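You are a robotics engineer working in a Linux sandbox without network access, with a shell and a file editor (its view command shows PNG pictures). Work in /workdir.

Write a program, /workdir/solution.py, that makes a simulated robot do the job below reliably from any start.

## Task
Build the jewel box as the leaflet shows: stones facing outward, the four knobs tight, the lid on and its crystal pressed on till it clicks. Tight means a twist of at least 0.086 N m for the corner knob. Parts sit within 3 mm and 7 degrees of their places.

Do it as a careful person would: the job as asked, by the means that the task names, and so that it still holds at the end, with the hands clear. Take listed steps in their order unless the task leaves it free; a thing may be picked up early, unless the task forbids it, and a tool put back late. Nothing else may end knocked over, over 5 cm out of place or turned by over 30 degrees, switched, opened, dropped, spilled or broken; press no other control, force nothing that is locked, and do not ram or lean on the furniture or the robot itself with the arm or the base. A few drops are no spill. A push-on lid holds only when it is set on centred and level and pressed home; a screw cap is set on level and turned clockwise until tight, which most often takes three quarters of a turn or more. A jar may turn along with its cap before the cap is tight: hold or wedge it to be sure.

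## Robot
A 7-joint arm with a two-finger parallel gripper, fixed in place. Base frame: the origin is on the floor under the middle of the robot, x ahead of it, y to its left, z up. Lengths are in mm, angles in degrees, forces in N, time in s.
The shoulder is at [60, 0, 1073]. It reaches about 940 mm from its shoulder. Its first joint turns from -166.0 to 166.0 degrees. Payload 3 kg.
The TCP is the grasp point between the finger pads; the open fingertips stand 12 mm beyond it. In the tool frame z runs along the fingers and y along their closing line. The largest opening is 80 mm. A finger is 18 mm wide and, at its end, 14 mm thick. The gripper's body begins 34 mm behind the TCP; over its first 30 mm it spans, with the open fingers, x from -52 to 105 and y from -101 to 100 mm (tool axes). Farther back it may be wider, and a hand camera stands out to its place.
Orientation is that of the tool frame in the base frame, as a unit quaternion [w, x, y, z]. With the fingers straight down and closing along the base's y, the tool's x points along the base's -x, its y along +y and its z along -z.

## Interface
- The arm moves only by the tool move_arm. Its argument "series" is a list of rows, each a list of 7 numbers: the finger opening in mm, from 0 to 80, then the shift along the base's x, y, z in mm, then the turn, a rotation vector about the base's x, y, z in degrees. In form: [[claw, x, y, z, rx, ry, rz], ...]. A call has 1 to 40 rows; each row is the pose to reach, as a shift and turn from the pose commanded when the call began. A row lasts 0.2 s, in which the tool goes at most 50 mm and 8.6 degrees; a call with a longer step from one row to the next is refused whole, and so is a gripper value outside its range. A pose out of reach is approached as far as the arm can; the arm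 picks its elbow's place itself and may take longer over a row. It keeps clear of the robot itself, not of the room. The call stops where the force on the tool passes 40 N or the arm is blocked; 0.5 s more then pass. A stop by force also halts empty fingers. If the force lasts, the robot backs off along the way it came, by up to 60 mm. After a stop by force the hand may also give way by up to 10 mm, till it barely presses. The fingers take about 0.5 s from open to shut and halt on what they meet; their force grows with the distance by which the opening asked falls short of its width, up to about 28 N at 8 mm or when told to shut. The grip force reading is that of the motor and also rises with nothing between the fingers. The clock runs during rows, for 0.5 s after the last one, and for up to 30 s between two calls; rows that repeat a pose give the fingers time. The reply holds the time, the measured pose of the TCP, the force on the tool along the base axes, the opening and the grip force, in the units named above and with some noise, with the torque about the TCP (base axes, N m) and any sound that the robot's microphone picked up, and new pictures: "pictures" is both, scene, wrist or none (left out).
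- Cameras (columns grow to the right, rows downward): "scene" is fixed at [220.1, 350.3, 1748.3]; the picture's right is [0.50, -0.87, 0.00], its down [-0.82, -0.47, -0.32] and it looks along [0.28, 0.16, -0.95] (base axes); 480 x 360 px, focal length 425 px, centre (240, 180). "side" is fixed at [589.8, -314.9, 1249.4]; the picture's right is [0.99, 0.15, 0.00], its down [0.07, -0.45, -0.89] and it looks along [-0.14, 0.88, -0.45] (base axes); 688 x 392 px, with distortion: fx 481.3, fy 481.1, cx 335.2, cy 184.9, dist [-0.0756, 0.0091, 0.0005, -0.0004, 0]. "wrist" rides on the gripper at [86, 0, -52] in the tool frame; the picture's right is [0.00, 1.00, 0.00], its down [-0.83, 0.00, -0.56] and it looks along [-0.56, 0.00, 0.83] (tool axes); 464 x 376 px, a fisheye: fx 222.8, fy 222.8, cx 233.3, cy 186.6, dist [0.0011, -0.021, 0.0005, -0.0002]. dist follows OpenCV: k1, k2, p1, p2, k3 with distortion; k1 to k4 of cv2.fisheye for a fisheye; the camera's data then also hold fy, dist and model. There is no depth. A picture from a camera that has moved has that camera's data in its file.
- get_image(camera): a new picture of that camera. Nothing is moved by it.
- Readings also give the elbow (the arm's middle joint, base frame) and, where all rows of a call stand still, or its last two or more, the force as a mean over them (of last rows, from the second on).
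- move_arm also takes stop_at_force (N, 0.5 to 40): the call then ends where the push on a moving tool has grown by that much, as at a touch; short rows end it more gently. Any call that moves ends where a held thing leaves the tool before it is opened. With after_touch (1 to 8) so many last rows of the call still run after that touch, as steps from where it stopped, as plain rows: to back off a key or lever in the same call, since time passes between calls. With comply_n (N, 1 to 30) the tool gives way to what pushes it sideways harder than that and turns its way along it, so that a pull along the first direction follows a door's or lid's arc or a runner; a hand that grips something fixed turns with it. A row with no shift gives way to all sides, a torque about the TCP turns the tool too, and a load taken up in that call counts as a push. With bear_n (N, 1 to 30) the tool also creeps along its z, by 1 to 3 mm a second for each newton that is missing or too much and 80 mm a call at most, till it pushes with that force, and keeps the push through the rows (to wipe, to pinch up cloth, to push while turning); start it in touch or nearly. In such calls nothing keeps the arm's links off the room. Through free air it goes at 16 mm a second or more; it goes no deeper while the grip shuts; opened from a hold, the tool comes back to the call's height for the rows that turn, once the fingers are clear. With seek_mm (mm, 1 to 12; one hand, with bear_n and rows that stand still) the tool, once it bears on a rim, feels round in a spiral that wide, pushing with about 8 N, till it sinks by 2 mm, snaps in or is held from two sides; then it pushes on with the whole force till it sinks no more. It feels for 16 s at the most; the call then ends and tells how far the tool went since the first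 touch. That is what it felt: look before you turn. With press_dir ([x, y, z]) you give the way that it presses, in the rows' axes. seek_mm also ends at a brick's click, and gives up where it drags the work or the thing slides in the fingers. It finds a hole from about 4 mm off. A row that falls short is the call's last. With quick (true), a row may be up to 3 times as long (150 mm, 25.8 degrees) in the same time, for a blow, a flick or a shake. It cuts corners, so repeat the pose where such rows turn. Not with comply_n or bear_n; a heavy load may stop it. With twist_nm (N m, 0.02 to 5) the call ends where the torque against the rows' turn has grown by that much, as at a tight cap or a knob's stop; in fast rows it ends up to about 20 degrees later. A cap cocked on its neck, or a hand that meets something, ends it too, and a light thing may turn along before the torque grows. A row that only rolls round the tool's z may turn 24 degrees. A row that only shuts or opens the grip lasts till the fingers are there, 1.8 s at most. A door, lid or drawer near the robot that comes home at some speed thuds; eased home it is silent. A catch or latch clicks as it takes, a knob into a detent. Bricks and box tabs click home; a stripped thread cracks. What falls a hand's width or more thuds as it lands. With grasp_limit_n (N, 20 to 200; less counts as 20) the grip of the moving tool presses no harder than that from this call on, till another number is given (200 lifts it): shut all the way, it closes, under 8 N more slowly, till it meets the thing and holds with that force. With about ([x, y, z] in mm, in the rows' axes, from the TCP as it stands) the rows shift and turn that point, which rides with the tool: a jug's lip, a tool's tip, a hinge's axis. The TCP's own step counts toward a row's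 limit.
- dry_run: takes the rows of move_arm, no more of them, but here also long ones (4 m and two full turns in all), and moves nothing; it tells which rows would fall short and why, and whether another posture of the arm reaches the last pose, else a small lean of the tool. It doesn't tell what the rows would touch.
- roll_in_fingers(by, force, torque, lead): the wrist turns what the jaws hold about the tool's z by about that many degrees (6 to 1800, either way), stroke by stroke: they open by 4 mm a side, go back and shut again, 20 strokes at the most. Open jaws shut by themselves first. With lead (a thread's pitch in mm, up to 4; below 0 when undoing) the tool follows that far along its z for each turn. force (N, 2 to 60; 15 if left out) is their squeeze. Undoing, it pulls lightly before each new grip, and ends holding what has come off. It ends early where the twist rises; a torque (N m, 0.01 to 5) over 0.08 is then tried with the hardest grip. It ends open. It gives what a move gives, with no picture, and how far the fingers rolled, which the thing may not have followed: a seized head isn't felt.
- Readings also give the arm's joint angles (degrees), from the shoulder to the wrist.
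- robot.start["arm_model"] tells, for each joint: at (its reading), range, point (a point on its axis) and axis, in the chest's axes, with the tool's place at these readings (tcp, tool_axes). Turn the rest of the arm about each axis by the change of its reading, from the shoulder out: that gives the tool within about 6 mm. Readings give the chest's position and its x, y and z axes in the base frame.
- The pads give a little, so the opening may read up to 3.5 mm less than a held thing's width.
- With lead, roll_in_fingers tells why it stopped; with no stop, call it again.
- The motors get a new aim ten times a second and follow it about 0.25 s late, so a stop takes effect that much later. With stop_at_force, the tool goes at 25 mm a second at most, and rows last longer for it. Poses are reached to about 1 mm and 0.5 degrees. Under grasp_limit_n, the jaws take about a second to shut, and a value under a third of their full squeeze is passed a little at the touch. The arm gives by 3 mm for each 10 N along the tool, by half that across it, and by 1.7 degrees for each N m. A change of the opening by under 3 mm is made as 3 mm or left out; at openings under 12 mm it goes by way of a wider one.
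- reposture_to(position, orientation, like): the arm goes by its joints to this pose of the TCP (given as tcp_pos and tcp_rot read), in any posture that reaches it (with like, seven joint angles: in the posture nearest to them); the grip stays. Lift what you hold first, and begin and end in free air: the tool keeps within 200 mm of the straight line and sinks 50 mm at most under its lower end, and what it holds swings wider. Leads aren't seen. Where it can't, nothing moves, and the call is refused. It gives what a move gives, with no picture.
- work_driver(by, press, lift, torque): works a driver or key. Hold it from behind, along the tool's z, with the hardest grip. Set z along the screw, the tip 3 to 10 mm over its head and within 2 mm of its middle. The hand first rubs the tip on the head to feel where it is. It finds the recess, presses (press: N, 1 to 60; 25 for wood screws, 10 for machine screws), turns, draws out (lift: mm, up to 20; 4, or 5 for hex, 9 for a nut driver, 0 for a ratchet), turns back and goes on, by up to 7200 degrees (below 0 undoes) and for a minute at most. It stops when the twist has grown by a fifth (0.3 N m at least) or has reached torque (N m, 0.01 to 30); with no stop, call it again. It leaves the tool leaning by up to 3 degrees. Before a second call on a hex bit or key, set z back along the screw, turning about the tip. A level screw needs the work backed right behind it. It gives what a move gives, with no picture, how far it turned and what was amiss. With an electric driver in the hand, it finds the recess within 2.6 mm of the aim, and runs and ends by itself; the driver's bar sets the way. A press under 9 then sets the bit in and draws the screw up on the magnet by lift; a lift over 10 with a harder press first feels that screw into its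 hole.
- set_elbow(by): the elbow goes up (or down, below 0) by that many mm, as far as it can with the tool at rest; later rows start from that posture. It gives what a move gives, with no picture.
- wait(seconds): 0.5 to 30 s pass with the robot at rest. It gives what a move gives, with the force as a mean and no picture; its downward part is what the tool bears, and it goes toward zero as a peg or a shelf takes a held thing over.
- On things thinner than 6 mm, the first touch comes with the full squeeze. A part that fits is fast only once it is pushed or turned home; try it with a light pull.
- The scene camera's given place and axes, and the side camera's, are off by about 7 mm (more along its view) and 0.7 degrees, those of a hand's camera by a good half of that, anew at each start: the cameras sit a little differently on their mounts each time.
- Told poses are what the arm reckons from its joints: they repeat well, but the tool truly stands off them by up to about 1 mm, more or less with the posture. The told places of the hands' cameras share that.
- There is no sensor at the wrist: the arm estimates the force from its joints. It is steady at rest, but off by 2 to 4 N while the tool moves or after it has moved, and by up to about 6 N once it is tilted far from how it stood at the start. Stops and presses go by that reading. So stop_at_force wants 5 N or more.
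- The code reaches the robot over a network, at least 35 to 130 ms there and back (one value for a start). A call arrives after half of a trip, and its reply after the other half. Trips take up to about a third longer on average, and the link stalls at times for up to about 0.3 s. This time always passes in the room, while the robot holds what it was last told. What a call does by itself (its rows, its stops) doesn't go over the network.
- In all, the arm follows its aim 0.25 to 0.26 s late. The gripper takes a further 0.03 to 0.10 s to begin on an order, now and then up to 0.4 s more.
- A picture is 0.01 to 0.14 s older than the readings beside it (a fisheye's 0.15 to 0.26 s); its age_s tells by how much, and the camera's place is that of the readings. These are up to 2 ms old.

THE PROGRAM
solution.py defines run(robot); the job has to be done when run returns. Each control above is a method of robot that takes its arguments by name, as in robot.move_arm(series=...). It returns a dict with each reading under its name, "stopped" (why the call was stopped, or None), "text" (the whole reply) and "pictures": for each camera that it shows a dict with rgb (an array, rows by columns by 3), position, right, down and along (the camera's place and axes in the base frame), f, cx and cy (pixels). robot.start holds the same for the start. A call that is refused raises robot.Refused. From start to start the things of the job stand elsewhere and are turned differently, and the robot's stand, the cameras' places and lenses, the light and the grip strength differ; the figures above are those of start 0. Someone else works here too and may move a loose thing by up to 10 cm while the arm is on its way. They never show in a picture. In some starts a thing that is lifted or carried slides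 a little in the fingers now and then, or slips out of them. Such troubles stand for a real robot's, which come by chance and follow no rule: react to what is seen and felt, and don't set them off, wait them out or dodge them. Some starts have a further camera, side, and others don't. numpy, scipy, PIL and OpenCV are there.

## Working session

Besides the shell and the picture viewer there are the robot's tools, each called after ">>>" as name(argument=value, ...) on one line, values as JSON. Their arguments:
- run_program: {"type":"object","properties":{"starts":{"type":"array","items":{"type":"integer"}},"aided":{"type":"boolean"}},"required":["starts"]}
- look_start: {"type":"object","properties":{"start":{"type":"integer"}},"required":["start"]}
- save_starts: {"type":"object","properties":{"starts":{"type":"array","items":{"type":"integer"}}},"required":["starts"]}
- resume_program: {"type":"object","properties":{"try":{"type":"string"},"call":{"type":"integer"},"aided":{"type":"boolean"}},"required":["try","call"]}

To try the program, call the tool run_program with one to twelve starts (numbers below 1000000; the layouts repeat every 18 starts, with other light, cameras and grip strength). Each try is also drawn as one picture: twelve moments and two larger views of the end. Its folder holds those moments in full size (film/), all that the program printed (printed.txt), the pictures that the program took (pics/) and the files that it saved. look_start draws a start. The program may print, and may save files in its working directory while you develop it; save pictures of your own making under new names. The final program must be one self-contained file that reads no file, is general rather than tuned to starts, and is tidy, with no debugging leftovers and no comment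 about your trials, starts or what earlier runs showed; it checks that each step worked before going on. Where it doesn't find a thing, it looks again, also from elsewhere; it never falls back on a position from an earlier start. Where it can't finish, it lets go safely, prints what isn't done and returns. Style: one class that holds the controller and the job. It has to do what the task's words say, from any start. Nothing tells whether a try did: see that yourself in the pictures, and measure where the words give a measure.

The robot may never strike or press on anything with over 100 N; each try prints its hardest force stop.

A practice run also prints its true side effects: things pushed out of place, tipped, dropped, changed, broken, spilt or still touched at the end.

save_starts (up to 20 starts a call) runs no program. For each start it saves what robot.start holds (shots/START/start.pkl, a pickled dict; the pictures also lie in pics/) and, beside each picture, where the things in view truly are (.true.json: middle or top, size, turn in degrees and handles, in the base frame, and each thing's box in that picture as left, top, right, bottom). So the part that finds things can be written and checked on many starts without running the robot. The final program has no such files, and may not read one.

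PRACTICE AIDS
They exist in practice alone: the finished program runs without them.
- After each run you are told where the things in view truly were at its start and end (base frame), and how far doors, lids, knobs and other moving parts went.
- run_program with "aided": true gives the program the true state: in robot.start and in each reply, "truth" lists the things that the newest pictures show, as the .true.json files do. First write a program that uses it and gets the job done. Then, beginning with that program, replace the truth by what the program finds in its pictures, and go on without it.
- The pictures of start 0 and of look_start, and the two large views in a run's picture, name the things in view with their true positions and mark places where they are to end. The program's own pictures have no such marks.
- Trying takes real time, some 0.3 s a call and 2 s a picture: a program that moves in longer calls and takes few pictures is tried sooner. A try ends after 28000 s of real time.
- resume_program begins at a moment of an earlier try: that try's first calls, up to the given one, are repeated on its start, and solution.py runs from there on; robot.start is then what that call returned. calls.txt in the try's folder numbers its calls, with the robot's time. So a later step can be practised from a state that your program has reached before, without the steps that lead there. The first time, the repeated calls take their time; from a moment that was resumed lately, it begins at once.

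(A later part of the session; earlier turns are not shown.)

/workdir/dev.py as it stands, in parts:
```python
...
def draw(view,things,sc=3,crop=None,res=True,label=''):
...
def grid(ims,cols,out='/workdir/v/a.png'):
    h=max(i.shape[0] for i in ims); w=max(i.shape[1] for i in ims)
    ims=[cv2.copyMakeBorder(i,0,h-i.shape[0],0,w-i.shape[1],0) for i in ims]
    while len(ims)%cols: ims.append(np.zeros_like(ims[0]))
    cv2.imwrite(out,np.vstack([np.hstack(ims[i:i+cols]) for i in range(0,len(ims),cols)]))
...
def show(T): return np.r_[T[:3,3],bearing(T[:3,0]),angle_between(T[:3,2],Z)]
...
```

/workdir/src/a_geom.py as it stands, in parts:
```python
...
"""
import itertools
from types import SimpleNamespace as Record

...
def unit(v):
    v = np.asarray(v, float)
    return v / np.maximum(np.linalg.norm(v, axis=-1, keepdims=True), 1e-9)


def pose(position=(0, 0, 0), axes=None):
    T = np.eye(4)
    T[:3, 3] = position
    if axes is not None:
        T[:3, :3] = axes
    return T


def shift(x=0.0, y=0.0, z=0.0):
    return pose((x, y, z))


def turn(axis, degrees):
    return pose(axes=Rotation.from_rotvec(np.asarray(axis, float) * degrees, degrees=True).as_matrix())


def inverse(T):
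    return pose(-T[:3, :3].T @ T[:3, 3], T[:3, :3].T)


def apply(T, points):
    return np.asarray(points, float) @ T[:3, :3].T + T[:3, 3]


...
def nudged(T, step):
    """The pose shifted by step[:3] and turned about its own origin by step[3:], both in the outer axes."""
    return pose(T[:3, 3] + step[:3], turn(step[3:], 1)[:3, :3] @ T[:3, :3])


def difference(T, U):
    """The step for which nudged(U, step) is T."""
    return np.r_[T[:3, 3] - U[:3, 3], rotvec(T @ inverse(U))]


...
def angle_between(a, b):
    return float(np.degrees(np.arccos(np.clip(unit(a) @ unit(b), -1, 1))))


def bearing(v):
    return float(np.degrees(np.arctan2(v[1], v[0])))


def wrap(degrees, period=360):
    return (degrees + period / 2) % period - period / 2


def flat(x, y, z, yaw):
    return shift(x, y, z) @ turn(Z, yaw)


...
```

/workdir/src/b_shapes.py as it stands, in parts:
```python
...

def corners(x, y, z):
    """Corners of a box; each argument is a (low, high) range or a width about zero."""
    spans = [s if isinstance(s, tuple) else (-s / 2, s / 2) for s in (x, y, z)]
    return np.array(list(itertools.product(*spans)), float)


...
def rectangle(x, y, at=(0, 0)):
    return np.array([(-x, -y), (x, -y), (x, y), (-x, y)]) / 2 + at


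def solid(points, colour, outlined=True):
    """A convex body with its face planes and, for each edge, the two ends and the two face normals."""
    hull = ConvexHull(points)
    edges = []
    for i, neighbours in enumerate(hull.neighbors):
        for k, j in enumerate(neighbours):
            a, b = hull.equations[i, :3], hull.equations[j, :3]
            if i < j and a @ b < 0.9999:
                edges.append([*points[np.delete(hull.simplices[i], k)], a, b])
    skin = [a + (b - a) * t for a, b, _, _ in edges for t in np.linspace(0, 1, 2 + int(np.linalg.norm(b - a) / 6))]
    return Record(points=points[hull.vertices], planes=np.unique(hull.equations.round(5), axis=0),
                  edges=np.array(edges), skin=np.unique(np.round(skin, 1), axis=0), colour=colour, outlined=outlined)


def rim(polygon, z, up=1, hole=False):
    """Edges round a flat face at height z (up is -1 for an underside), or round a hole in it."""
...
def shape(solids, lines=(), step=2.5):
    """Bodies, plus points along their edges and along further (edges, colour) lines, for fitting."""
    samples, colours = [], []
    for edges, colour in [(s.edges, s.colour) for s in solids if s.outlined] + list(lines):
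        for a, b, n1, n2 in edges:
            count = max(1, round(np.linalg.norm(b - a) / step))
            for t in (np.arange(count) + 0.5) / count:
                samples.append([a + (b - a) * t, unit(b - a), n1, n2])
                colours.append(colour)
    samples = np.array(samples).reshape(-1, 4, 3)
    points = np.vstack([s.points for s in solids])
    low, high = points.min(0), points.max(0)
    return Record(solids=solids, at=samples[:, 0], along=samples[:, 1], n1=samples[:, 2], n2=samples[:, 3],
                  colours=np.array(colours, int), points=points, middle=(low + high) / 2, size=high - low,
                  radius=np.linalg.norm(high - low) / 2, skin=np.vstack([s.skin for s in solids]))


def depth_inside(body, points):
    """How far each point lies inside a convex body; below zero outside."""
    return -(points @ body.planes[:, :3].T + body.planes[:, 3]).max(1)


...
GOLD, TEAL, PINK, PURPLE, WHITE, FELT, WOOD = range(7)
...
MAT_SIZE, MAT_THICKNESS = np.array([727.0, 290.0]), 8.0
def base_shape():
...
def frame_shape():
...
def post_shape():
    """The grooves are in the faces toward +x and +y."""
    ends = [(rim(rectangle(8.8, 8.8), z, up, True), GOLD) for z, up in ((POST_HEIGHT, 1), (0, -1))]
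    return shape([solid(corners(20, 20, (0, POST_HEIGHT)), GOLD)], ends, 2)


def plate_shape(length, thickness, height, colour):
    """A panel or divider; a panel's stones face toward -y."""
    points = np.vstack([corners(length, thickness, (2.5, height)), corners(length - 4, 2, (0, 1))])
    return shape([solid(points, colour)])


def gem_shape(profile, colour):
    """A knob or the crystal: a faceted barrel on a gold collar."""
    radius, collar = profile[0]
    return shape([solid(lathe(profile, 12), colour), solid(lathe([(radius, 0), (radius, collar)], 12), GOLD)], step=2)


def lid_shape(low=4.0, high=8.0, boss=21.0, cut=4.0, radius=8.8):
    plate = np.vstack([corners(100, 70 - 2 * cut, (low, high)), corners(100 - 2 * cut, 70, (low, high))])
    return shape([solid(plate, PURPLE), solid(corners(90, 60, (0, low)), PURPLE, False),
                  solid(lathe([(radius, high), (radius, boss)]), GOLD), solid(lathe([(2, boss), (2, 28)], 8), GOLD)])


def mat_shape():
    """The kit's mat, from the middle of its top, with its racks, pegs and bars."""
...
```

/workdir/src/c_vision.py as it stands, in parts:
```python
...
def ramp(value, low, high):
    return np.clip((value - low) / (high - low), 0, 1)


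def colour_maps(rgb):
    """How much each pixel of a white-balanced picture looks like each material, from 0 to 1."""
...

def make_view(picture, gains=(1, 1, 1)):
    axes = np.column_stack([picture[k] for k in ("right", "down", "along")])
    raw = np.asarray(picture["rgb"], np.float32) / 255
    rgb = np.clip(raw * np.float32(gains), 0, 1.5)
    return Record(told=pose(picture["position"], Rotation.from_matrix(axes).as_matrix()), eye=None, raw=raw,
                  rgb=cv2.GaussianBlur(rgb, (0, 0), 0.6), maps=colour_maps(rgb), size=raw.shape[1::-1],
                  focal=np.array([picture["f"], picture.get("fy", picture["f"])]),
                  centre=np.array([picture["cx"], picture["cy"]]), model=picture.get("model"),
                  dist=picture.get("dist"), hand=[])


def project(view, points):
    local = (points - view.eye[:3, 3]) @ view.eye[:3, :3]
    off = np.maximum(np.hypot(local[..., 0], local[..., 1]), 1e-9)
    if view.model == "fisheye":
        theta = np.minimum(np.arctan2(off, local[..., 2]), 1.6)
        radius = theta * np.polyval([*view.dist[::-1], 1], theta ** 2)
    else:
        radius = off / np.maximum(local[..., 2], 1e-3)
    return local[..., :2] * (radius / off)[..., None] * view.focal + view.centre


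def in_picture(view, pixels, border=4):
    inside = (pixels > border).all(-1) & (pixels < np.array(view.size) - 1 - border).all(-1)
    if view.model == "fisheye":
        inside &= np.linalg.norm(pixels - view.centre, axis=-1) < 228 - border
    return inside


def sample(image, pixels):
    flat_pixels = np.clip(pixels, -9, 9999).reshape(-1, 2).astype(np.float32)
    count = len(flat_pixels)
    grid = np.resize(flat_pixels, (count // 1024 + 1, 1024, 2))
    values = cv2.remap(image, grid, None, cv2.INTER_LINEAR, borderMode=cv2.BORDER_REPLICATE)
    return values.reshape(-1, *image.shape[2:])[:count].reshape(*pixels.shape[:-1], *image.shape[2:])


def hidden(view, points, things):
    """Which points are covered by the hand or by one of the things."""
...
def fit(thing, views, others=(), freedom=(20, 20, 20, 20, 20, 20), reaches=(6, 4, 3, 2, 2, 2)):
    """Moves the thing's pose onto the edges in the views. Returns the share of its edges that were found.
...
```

View /workdir/v/a.png

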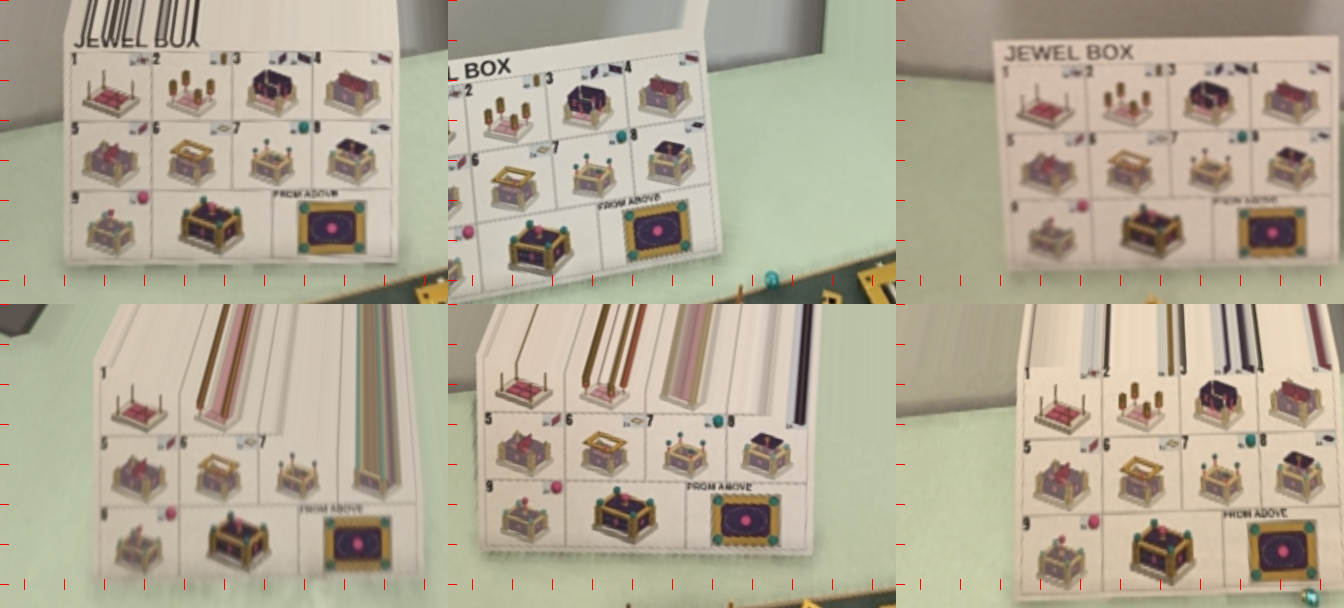

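```bash
cd /workdir
python - <<'E'
s=open('src/b_shapes.py').read()
s=s.replace('''    skin = [a + (b - a) * t for a, b, _, _ in edges for t in np.linspace(0, 1, 2 + int(np.linalg.norm(b - a) / 6))]
    return Record(points=points[hull.vertices], planes=np.unique(hull.equations.round(5), axis=0),
                  edges=np.array(edges), skin=np.unique(np.round(skin, 1), axis=0), colour=colour, outlined=outlined)
''','''    body = Record(points=points[hull.vertices], planes=np.unique(hull.equations.round(5), axis=0),
                  edges=np.array(edges), colour=colour, outlined=outlined)
    body.wire = np.unique(np.round([p for a, b, _, _ in edges for p in spaced(a, b, 6)], 1), axis=0)
    inner = lattice(*(spaced(low, high, 8) for low, high in zip(points.min(0), points.max(0))))
    body.cloud = np.vstack([body.wire, inner[depth_inside(body, inner) > -0.1]])
    return body
''')
s=s.replace(''', skin=np.vstack([s.skin for s in solids]))''',''', cloud=np.vstack([s.cloud for s in solids]))''')
s=s.replace('''def corners(x, y, z):''','''def spaced(start, end, step):
    return np.linspace(start, end, 2 + int(np.linalg.norm(end - start) / step))


def lattice(*values):
    return np.stack(np.meshgrid(*values, indexing="ij"), -1).reshape(-1, len(values)).astype(float)


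def corners(x, y, z):''')
s=s.replace('''    spans = [s if isinstance(s, tuple) else (-s / 2, s / 2) for s in (x, y, z)]
    return np.array(list(itertools.product(*spans)), float)''','''    return lattice(*(s if isinstance(s, tuple) else (-s / 2, s / 2) for s in (x, y, z)))''')
s+='''

def hand_shape(opening):
    """What the wrist camera sees of the hand."""
    bodies = [corners((-22, 22), 202, (-100, -34))]
    for side in (1, -1):
        half = side * opening / 2
        bodies.append(corners(18, (half, half + side * 14), (-7, 11.5)))
        bodies.append(np.vstack([corners(19, (half + side * 9, half + side * 16), (-7, -6)),
                                 corners(22, (half + side * 14, half + side * 28), (-36, -22))]))
    return shape([solid(points, FELT, False) for points in bodies], [(rim(rectangle(1, 1), 0), FELT)])


SHAPES = {
    "mat": mat_shape(), "leaflet": shape([solid(corners(430, (-5, 320), (-10, 4)), WHITE)], step=50),
    "base": base_shape(), "frame": frame_shape(), "post": post_shape(), "lid": lid_shape(),
    "long panel": plate_shape(99, 4, 55, PURPLE), "short panel": plate_shape(69, 4, 55, PURPLE),
    "long divider": plate_shape(105, 3, 44, PINK), "short divider": plate_shape(75, 3, 44, PINK),
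    "knob": gem_shape([(7.5, 3), (9.4, 5.5), (9.4, 14.5), (7.5, 18), (4, 20)], TEAL),
    "crystal": gem_shape([(8.5, 3), (11, 6.5), (11, 15), (8.5, 19), (4.5, 21.5)], PINK)}


def make_thing(kind, T):
    return Record(kind=kind, shape=SHAPES[kind], pose=T)


def middle(thing):
    return apply(thing.pose, thing.shape.middle)


def tilt(thing):
    return angle_between(thing.pose[:3, 2], Z)


def ground(mat, points):
    """The height of the mat or the table under each point."""
    on_mat = (np.abs(apply(inverse(mat.pose), points)[..., :2]) < MAT_SIZE / 2).all(-1)
    return mat.pose[2, 3] - MAT_THICKNESS * ~on_mat
'''
open('src/b_shapes.py','w').write(s)

s=open('src/c_vision.py').read()
s=s.replace('''def sample(image''','''@functools.lru_cache
def sight_lines(size, focal, centre, dist):
    """The direction that each pixel of the fisheye sees, in the camera's axes."""
    off = (np.dstack(np.meshgrid(np.arange(size[0]), np.arange(size[1]))) - centre) / focal
    theta = np.linspace(0, 1.6, 400)
    theta = np.interp(np.linalg.norm(off, axis=2), theta * np.polyval([*dist[::-1], 1], theta ** 2), theta)
    return np.dstack([unit(off) * np.sin(theta)[..., None], np.cos(theta)]).astype(np.float32)


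def render(view, things):
    """For each pixel, the distance to the nearest of the things and that thing's colour there."""
    rays = sight_lines(view.size, tuple(view.focal), tuple(view.centre), tuple(view.dist))
    depth, colour = np.full(rays.shape[:2], np.inf, np.float32), np.zeros(rays.shape[:2], np.int8)
    for thing in things:
        camera = inverse(thing.pose) @ view.eye
        for body in thing.shape.solids:
            pixels = project(view, apply(thing.pose, body.wire))
            (left, top), (right, bottom) = np.clip([pixels.min(0) - 1, pixels.max(0) + 2], 0, view.size).astype(int)
            window = np.s_[top:bottom, left:right]
            rate = rays[window] @ (body.planes[:, :3] @ camera[:3, :3]).T.astype(np.float32) + 1e-9
            cross = -(body.planes @ camera[:, 3]).astype(np.float32) / rate
            enter, leave = np.where(rate < 0, cross, 0).max(2), np.where(rate > 0, cross, np.inf).min(2)
            nearer = (enter < leave) & (enter < depth[window])
            depth[window][nearer], colour[window][nearer] = enter[nearer], body.colour
    return depth, colour


def open_pixels(view, things, margin=2):
    """Pixels that show neither the hand, nor one of the things, nor the lens's rim."""
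    covered = np.isfinite(render(view, [*things, *view.hand])[0]).astype(np.uint8)
    pixels = np.dstack(np.meshgrid(np.arange(view.size[0]), np.arange(view.size[1])))
    return in_picture(view, pixels) & (cv2.dilate(covered, np.ones((2 * margin + 1,) * 2)) == 0)


def sample(image''')
open('src/c_vision.py','w').write(s)
s=open('src/a_geom.py').read().replace("import itertools\n","import functools\nimport itertools\n")
open('src/a_geom.py','w').write(s)
E
cat > src/c_with_search.py <<'E'


# ---------------------------------------------------------------- finding things

def brightness(view):
    return np.log(view.raw.mean(2) + 0.05)


def find_mat(views):
    """The dark rectangle on the lighter table, by its outline in the views."""
    cell, best = 12, (-np.inf, None)
    xs, ys = np.arange(-500, 1300, cell), np.arange(-1100, 1100, cell)
    offsets = lattice(*[np.arange(-40, 41) * cell] * 2)
    kernels = {}
    for yaw in range(0, 180, 3):
        out = (np.abs(offsets @ turn(Z, yaw)[:2, :2]) - MAT_SIZE / 2).max(1).reshape(81, 81)
        outer, inner = (out > 0) & (out < 30), (out < 0) & (out > -30)
        kernels[yaw] = np.float32(outer / outer.sum() - inner / inner.sum())
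    for z in range(600, 901, 20):
        total, count = 0, 0.2
        for view in views:
            pixels = project(view, lattice(xs, ys, [z])).reshape(len(xs), len(ys), 2)
            seen = in_picture(view, pixels)
            green = view.raw[..., 1] - view.raw[..., [0, 2]].mean(2)
            light = np.clip((brightness(view) - np.median(brightness(view))) * 2, -1, 1) * ramp(green, -0.01, 0.01)
            total, count = total + sample(light, pixels) * seen, count + seen
        for yaw, kernel in kernels.items():
            score = cv2.filter2D(np.float32(total / count), -1, kernel, borderType=cv2.BORDER_CONSTANT)
            i, j = np.unravel_index(score.argmax(), score.shape)
            if score[i, j] > best[0]:
                best = score[i, j], flat(xs[i], ys[j], z, yaw)
    score, T = best
    return make_thing("mat", T if T[:2, 1] @ T[:2, 3] > 0 else T @ turn(Z, 180)), score


def find_leaflet(views, mat):
    """The leaflet behind the mat, by its pattern of dark drawings on white."""
    drawings = [(x, y) for x in (-150, -50, 50, 150) for y in (142, 227)] + [(-150, 56), (-25, 62), (125, 62)]
    drawings += [(105, 45), (145, 45), (105, 80), (145, 80), (-25, 45)]
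    gaps = [(x, y) for x in (-198, -104, -4, 96, 196) for y in (142, 227)] + [(x, 55) for x in (-195, -85, 40, 190)]
    gaps += [(-150, 98), (-75, 30), (25, 30), (65, 30), (-60, 100), (40, 100)]
    marks = apply(turn(X, 60), np.c_[drawings + gaps, np.zeros(len(drawings + gaps))])
    weights = np.r_[np.full(len(drawings), -1 / len(drawings)), np.full(len(gaps), 1 / len(gaps))]
    places = lattice(np.arange(-360, 361, 10), np.arange(150, 331, 6), [-MAT_THICKNESS])
    yaws, scores = np.arange(-24, 25, 3), 0
    points = apply(mat.pose, np.array([apply(turn(Z, yaw), marks) for yaw in yaws])[:, None] + places[:, None])
    for view in views:
        smooth = cv2.GaussianBlur(brightness(view), (0, 0), 2)
        detail = np.clip(smooth - cv2.GaussianBlur(smooth, (0, 0), 12), -0.4, 0.2)
        scores = scores + sample(detail * open_pixels(view, []) if view.hand else detail, project(view, points)) @ weights
    i, j = np.unravel_index(scores.argmax(), scores.shape)
    return make_thing("leaflet", mat.pose @ flat(*places[j], yaws[i]) @ turn(X, 60)), scores.max()
E
cat >> dev.py <<'E'

import json,time
def truth0(i):
    T={}
    for f in glob.glob(f'/workdir/shots/{i}/pics/*.true.json'):
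        for t in json.load(open(f))['things']: T[(t['name'],tuple(t['centre']))]=t
    return list(T.values())
def true_mat(i):
    f=[t for t in truth0(i) if t['name']=='top frame'][0]
    return flat(*f['centre'][:2],748,f['yaw'])@shift(-293.5,-70,0)
def wrist_view(l,m=np.eye(4),gains=(1,1,1)):
    v=make_view(l['pic'],gains); v.eye=v.told@m
    v.tool=pose(l['p'],Rotation.from_quat(np.roll(l['q'],-1)).as_matrix())
    v.hand=[Record(shape=hand_shape(l['opening']),pose=v.eye@inverse(m)@inverse(v.told)@v.tool)]
    return v
E
cat > t6.py <<'E'
from dev import *
ims=[]
for i in range(18):
    s=pickle.load(open(f'shots/{i}/start.pkl','rb'))
    vs=[make_view(s['pictures'][c]) for c in ('scene','wrist')]
    for v in vs: v.eye=v.told
    t0=time.time(); m,sc=find_mat(vs); d=difference(m.pose,true_mat(i)); t1=time.time()-t0
    q=fit(m,vs,(),(30,30,30,.01,.01,5),(10,8,6,4,3,3))
    l,ls=find_leaflet(vs[:1],m)
    w=vs[1]; P=apply(true_mat(i),lattice(np.arange(-350,350,10),np.arange(-135,135,10),[0])); px=project(w,P); ok=in_picture(w,px)&(px[:,1]<240)
    felt=np.median(sample(w.raw,px[ok]),0); body=np.median(w.raw[350:370,150:320].reshape(-1,3),0)
    print(i,round(sc,2),d[[0,1,2,5]].round(),difference(m.pose,true_mat(i))[[0,1,2,5]].round(1),round(q,2),'%.1fs'%t1,'leaf',show(inverse(m.pose)@l.pose)[[0,1,3]].round(),round(ls,2),ok.sum(),felt/felt[1],body/body[1],round(felt[1],2))
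E
python t6.py
```

```text
0 0.72 [ 6. 12. -8. -1.] [ 8.9 16.9  4.4 -0.6] 0.29 2.0s leaf [ 20. 198. -12.] 0.49 1393 [1.01 1.   0.86] [1.15 1.   0.83] 0.32
1 0.83 [ 11.   3. -28.  -0.] [  2.4  -0.4 -15.7  -0. ] 0.39 2.0s leaf [-140.  204.   -6.] 0.48 1345 [0.95 1.   0.86] [1.03 1.   1.  ] 0.35
2 0.66 [-0. -2. -8. -1.] [ 0.3 -1.  -4.  -0.3] 0.28 1.9s leaf [-50. 210.  12.] 0.52 1151 [1.   1.   0.83] [1.1  1.   0.83] 0.27
3 0.7 [ 5. -1. -8. -1.] [ 0.6  0.7 -4.3  0.1] 0.38 1.9s leaf [ 70. 246.   6.] 0.5 1141 [0.95 1.   0.92] [1.06 1.   0.91] 0.36
4 0.82 [  3. -14.  -8.  -0.] [ 3.8 -6.3 -3.7 -0.1] 0.42 1.9s leaf [ 30. 222.  -6.] 0.39 1485 [0.99 1.   0.85] [1.11 1.   0.88] 0.3
5 0.92 [11.  2. -8. -0.] [ 7.5 -1.4 -3.6  0.9] 0.34 1.9s leaf [-100.  216.   -9.] 0.42 1791 [0.97 1.   0.86] [1.09 1.   0.88] 0.29
6 0.64 [12.  2. 12.  1.] [16.2  3.9 19.2 -0.3] 0.3 1.9s leaf [-40. 204.  -9.] 0.41 899 [1.02 1.   0.85] [1.11 1.   0.89] 0.3
7 0.66 [ 3. 12. 12. -0.] [ 5.2 13.9 12.5  0.4] 0.32 1.9s leaf [-30. 222.   0.] 0.49 1428 [0.94 1.   0.89] [1.1  1.   0.93] 0.4
8 0.72 [ 2. -4. -8. -0.] [ -2.6 -11.9   3.    0.2] 0.3 1.9s leaf [ 80. 192.  -3.] 0.47 881 [0.96 1.   0.86] [1.09 1.   0.84] 0.31
9 0.76 [ 7. -4. -8. -0.] [  3.9   4.1 -10.   -0.6] 0.32 1.9s leaf [ 30. 222.  -9.] 0.49 1584 [0.99 1.   0.84] [1.1  1.   0.88] 0.3
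10 0.74 [ 0.  0. 12. -2.] [ 3.7  0.8  5.9 -0.8] 0.3 1.9s leaf [ 60. 204.  -0.] 0.47 752 [1.02 1.   0.89] [1.   1.   0.95] 0.3
11 0.72 [-1. 12. -8.  1.] [ -4.2  17.4 -13.1  -0.5] 0.21 2.0s leaf [ 80. 198.  -6.] 0.49 769 [0.94 1.   0.81] [1.07 1.   0.87] 0.36
12 0.79 [  6. -15.  12.  -0.] [  8.3 -13.6   6.4  -0.3] 0.41 2.0s leaf [ 30. 228.  -3.] 0.45 1683 [0.96 1.   0.86] [1.05 1.   0.96] 0.34
13 0.59 [ 14. -14.  -8.  -3.] [  6.  -11.3  -3.6  -0.2] 0.35 1.9s leaf [ 50. 198.  -3.] 0.46 905 [1.05 1.   0.83] [1.15 1.   0.84] 0.44
14 0.63 [ 0. -8. 12. -0.] [  1.7 -20.    1.5  -0.6] 0.33 1.9s leaf [-10. 198.   6.] 0.48 1064 [1.01 1.   0.91] [1.08 1.   0.89] 0.26
15 0.61 [ 5. -4. -8.  1.] [ 14.6  10.2 -30.4   0.2] 0.33 1.9s leaf [-30. 222.  -9.] 0.5 1461 [0.95 1.   0.93] [1.05 1.   0.99] 0.32
16 0.61 [10. -8. -8.  1.] [ 5.2 -2.4 -3.2  0.4] 0.49 1.9s leaf [ 30. 204.  -6.] 0.43 1657 [0.88 1.   0.93] [0.92 1.   0.97] 0.38
17 0.67 [ 2. -2. 12. -0.] [ 2.2 -3.2  3.   0.1] 0.39 1.8s leaf [-40. 228.  -0.] 0.48 1037 [0.95 1.   0.79] [1.07 1.   0.94] 0.34
```

```bash
cd /workdir && cat >> src/c_with_search.py <<'E'


def felt_gains(views, mat):
    """Colour gains that give the mat its usual grey-green."""
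    points = apply(mat.pose, lattice(np.arange(-340, 341, 10), np.arange(-120, 121, 10), [0]))
    colours = []
    for view in views:
        pixels = project(view, points)
        colours.append(sample(view.raw, pixels[in_picture(view, pixels) & ~hidden(view, points, [])]))
    colours = np.vstack(colours) + 0.01
    return np.array([0.92, 1, 0.95]) / np.median(colours / colours[:, 1:2], axis=0)


def lying(kind, yaw, height):
    """A part on its side, with its middle at that height over the origin."""
    return flat(0, 0, height, yaw) @ turn(Y, 90) @ shift(*-SHAPES[kind].middle)


def rests(kind):
    """Ways in which a part may rest over a point of the mat, each with the (colour, height) cuts that show it."""
    def standing(period, step, z=0):
        return [flat(0, 0, z, yaw) for yaw in range(0, period, step)]

    if kind == "post":
        return ([(T, ((GOLD, 10), (GOLD, 28), (GOLD, 44))) for T in standing(90, 30)]
                + [(lying(kind, yaw, 6), ((GOLD, 6),)) for yaw in range(0, 180, 15)])
    if kind in GEMS:
        return [(flat(0, 0, -3, 0), ((SHAPES[kind].solids[0].colour, 8),))]
    if kind in PLATES:
        colour = SHAPES[kind].solids[0].colour
        fallen = [shift(z=2) @ T @ turn(X, 90) @ shift(*-SHAPES[kind].middle) for T in standing(180, 9)]
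        return ([(T, ((colour, 18), (colour, 36))) for T in standing(180, 4)] + [(T, ((colour, 2),)) for T in fallen])
    if kind == "frame":
        return [(T, ((GOLD, z + 5),)) for z in (0, 12) for T in standing(180, 6, z)]
    cuts = ((PURPLE, 7), (GOLD, 18)) if kind == "lid" else ((PINK, 21), (WHITE, 15))
    return [(T, cuts) for T in standing(180, 6)]


def stencil(thing, colour, height, cell):
    """Weights that reward the colour within a level cut through the thing and penalise it just outside."""
    reach = int((thing.shape.radius + 12) / cell)
    steps = np.arange(-reach, reach + 1) * cell
    points = apply(inverse(thing.pose), lattice(steps, steps, [height]))
    depth = np.max([depth_inside(body, points) for body in thing.shape.solids if body.colour == colour], axis=0)
    inside = (depth > -0.5).reshape(len(steps), -1)
    gap = ndimage.distance_transform_edt(~inside) * cell
    around = (gap > cell) & (gap <= 12)
    return np.float32(inside / inside.sum() - around / around.sum())


@functools.lru_cache
def stencils(kind, cell):
    return [(T, {cut: stencil(make_thing(kind, T), *cut, cell) for cut in cuts}) for T, cuts in rests(kind)]


def search(kind, views, known, mat, near=None, span=130, count=4, cell=3.0):
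    """Rough poses where the views agree on the part's colours, best first, near a point or all over the table."""
    if near is None:
        xs, ys = np.arange(-480, 560, cell), np.arange(-290, 290, cell)
    else:
        xs, ys = (c + np.arange(-span, span, cell) for c in apply(inverse(mat.pose), near)[:2])
    masks = [open_pixels(view, known).astype(np.float32) for view in views]

    @functools.lru_cache
    def evidence(colour, height):
        points, total, seen = apply(mat.pose, lattice(xs, ys, [height])), 0, 0.3
        for view, mask in zip(views, masks):
            values = sample(np.dstack([view.maps[..., colour] * mask, mask]), project(view, points))
            total, seen = total + values[:, 0], seen + values[:, 1]
        return (total / seen).reshape(len(xs), len(ys)) ** 2

    options = stencils(kind, cell)
    scores = np.array([np.mean([cv2.filter2D(evidence(*cut), -1, kernel, borderType=cv2.BORDER_CONSTANT)
                                for cut, kernel in kernels.items()], axis=0) for _, kernels in options])
    best = scores.max(0)
    peaks = np.argwhere((best == ndimage.maximum_filter(best, 7)) & (best > 0.04))
    peaks = sorted(peaks, key=lambda p: -best[tuple(p)])[:count]
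    return [mat.pose @ shift(xs[i], ys[j]) @ options[scores[:, i, j].argmax()][0] for i, j in peaks]


def backdrops(views, known):
    """For each view, how far the known things and the hand are, and the pixels that are clear of them."""
    return [(render(view, [*known, *view.hand])[0], open_pixels(view, known)) for view in views]


def likeness(thing, views, scenery):
    """How well the thing's colours fill its outline in the views without spilling over it, from 0 to 1."""
    hit, area = 0.0, 10.0
    for view, (behind, clear) in zip(views, scenery):
        depth, colour = render(view, [thing])
        x, y, w, h = cv2.boundingRect(np.isfinite(depth).view(np.uint8))
        if w:
            window = np.s_[max(y - 6, 0):y + h + 6, max(x - 6, 0):x + w + 6]
            depth, colour, maps = depth[window], colour[window], view.maps[window]
            shown = (depth < behind[window]) & view.lit[window]
            around = (cv2.dilate(shown.view(np.uint8), np.ones((11, 11))) > 0) & ~shown & clear[window]
            own = maps[around][:, list({body.colour for body in thing.shape.solids} - {WHITE})]
            hit += maps[shown, colour[shown]].sum()
            area += shown.sum() + own.max(1, initial=0).sum()
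    return float(hit / area)
E
python - <<'E'
s=open('src/b_shapes.py').read()
s=s.replace('''

def make_thing''','''
GEMS = ("knob", "crystal")
PLATES = ("long panel", "short panel", "long divider", "short divider")


def make_thing''')
open('src/b_shapes.py','w').write(s)
s=open('src/c_vision.py').read()
s=s[:s.index("def make_view")]+'''def make_view(picture):
    """A picture with its camera: told is the camera's reported pose and eye the corrected one."""
    axes = Rotation.from_matrix(np.column_stack([picture[k] for k in ("right", "down", "along")])).as_matrix()
    raw = np.asarray(picture["rgb"], np.float32) / 255
    view = Record(told=pose(picture["position"], axes), eye=pose(picture["position"], axes), raw=raw, hand=[],
                  size=raw.shape[1::-1], focal=np.array([picture["f"], picture.get("fy", picture["f"])]),
                  centre=np.array([picture["cx"], picture["cy"]]), model=picture.get("model"), dist=picture.get("dist"))
    view.lit = in_picture(view, np.dstack(np.meshgrid(*map(np.arange, view.size))))
    return view


def develop(view, gains):
    rgb = np.clip(view.raw * np.float32(gains), 0, 1.5)
    view.rgb, view.maps = cv2.GaussianBlur(rgb, (0, 0), 0.6), colour_maps(rgb)
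    return view


'''+s[s.index("def project"):]
s=s.replace('''    pixels = np.dstack(np.meshgrid(np.arange(view.size[0]), np.arange(view.size[1])))
    return in_picture(view, pixels) & (cv2''','''    return view.lit & (cv2''')
s=s.replace("np.meshgrid(np.arange(size[0]), np.arange(size[1]))","np.meshgrid(*map(np.arange, size))")
open('src/c_vision.py','w').write(s)
s=open('dev.py').read()
s=s.replace("v=make_view(l['pic'],gains); v.eye","v=develop(make_view(l['pic']),gains); v.eye")
s+='''
KIND={'marble base':'base','corner post':'post','top frame':'frame','jewel box lid':'lid','corner knob':'knob'}
def versus(t,truth):
    c=[u for u in truth if KIND.get(u['name'],u['name'])==t.kind]
    if not c: return None
    u=min(c,key=lambda u:np.linalg.norm(middle(t)-u['centre']))
    if np.linalg.norm(middle(t)-u['centre'])>40: return None
    return np.r_[middle(t)-u['centre'],wrap(bearing(t.pose[:3,0])-u['yaw'],{'post':90,'knob':.001}.get(t.kind,180)),tilt(t),u['tilt']]
'''
open('dev.py','w').write(s)
E
cat > t7.py <<'E'
from dev import *
ims=[]
for i in map(int,sys.argv[1:]):
    L=pickle.load(open(f'runs/007_start{i}/log.pkl','rb')); tr=truth0(i)
    vs=[wrist_view(l) for l in L if l['name'].startswith('sv')]
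    rng=np.random.default_rng(i)
    mat=make_thing('mat',nudged(true_mat(i),np.r_[rng.choice([-15,15],2),rng.choice([-25,20]),0,0,1.5]))
    g=felt_gains(vs,mat); [develop(v,g) for v in vs]
    q=fit(mat,vs,(),(30,30,30,.01,.01,5),(24,18,12,8,6,4,3,3))
    print('==',i,len(vs),g,'mat',difference(mat.pose,true_mat(i))[[0,1,2,5]],round(q,2))
    leaf,ls=find_leaflet(vs,mat); known=[leaf]; t0=time.time()
    for kind,n in [('base',1),('frame',1),('lid',1),('long panel',2),('short panel',2),('long divider',1),('short divider',1),('post',4),('knob',4),('crystal',1)]:
        sc=backdrops(vs,known); c=[]
        for T in search(kind,vs,known,mat,count=n+2):
            t=make_thing(kind,T); t.q=fit(t,vs,known,(9,9,9,3,3,9),(4,3,2)); t.l=likeness(t,vs,sc); c.append(t)
        c.sort(key=lambda t:-t.l); known+=c[:n]
        print(kind,' | '.join('%.2f %.2f %s'%(t.l,t.q,(lambda d:None if d is None else d.round().astype(int))(versus(t,tr))) for t in c[:n]),'  next',['%.2f'%t.l for t in c[n:]])
    print('%.1fs'%(time.time()-t0))
    ims+=[draw(v,known+[mat],1.5) for v in vs[1:3]]
grid(ims,2)
E
python t7.py 0 7
```

```text
== 0 5 [0.91 1.   1.12] mat [ 2.98 -0.23 -3.15 -0.46] 0.42
base 0.80 0.29 [-2  2 -4  0  0  0]   next ['0.55', '0.51']
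frame 0.72 0.32 [  1   4 -10  -1   1   0]   next ['0.36', '0.36']
lid 0.72 0.35 [-1  2 -4  0  1  0]   next ['0.05', '0.04']
long panel 0.33 0.12 [ 5 -1 -6 -4  1  0] | 0.31 0.18 None   next ['0.28', '0.27']
short panel 0.34 0.14 [ 5 15 -8  0  0  0] | 0.32 0.15 None   next ['0.25', '0.21']
long divider 0.80 0.39 [-2  4 -4  0  1  0]   next ['0.56', '0.48']
short divider 0.70 0.33 [-1  2 -8  0  1  0]   next ['0.18', '0.17']
post 0.69 0.40 [ -2   4  -5 -12  92  90] | 0.65 0.32 [  1   4  -5 -25   1   0] | 0.64 0.32 [ 0  3 -4 -5  1  0] | 0.63 0.35 [ 0  2 -5 -3  1  0]   next ['0.57', '0.47']
knob 0.64 0.24 [ 0  0 -8  0  0  0] | 0.61 0.16 [-1  1 -7  0  1  0] | 0.60 0.37 None   next []
crystal 0.66 0.30 None   next []
5.8s
== 7 4 [0.94 1.   1.05] mat [-0.22 -2.42  1.38 -0.2 ] 0.53
base 0.80 0.36 [-4  1  0  0  1  0]   next ['0.57', '0.48']
frame 0.70 0.34 [ 0  1 -4  0  1  0]   next ['0.37', '0.33']
lid 0.82 0.48 [-5  3 -1  1 13 12]   next ['0.05', '0.05']
long panel 0.33 0.15 None | 0.31 0.13 None   next ['0.26', '0.19']
short panel 0.29 0.30 None | 0.26 0.14 None   next []
long divider 0.82 0.42 [-3  2 -3 -1  2  0]   next ['0.61', '0.51']
short divider 0.69 0.50 [-3  2 -2  0  1  0]   next ['0.08', '0.07']
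post 0.64 0.42 [-5  1  0 31 89 90] | 0.63 0.35 [-1  0 -2 44  3  0] | 0.59 0.49 [-6  2  2 -4  1  0] | 0.53 0.26 [  5  -2 -12  -5  89   0]   next ['0.51', '0.09']
knob 0.64 0.29 [-2  0 -2  0  0  0] | 0.57 0.42 [-3  2 -3  0  1  0] | 0.57 0.28 None | 0.21 0.15 [ -9   3   7   0   1 117]   next []
crystal 0.55 0.41 None   next []
4.8s
```

View /workdir/v/a.png

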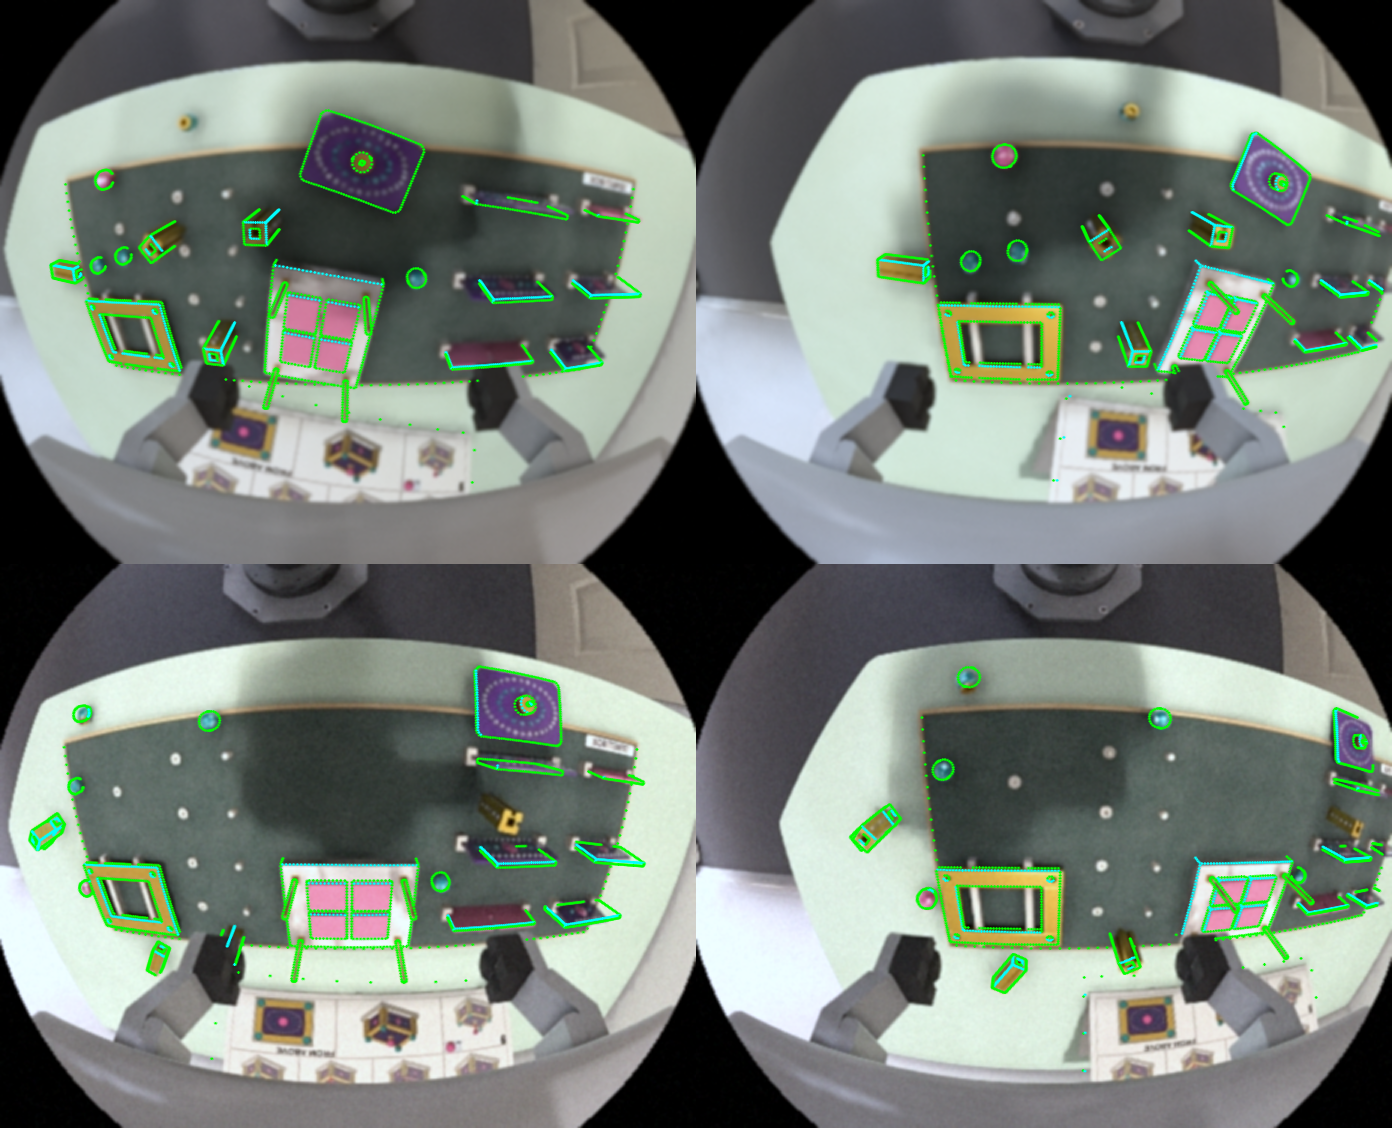

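```bash
cd /workdir && cat >> dev.py <<'E'
def falsecol(v):
    pal=np.float32([(0,200,255),(255,255,0),(160,100,255),(255,0,120),(120,120,120),(0,50,0),(0,0,0)])
    return np.clip(v.maps[...,:7]@pal[:v.maps.shape[2]],0,255).astype(np.uint8)
def rgb8(v,g=1): return (np.clip(v.rgb*g,0,1)*255).astype(np.uint8)[:,:,::-1].copy()
E
cat > t8.py <<'E'
from dev import *
ims=[]
for i,n in [(0,0),(0,4),(7,0),(3,0)]:
    L=pickle.load(open(f'runs/007_start{i}/log.pkl','rb'))
    vs=[wrist_view(l) for l in L if l['name'].startswith('sv')]
    g=felt_gains(vs,make_thing('mat',true_mat(i))); v=develop(vs[n],g)
    w=np.s_[20:280,0:340]
    ims+=[cv2.resize(x[w],None,fx=1.1,fy=1.1,interpolation=cv2.INTER_NEAREST) for x in (rgb8(v,1.8),falsecol(v))]
grid(ims,4)
E
python t8.py
```

```text
(no output)
```

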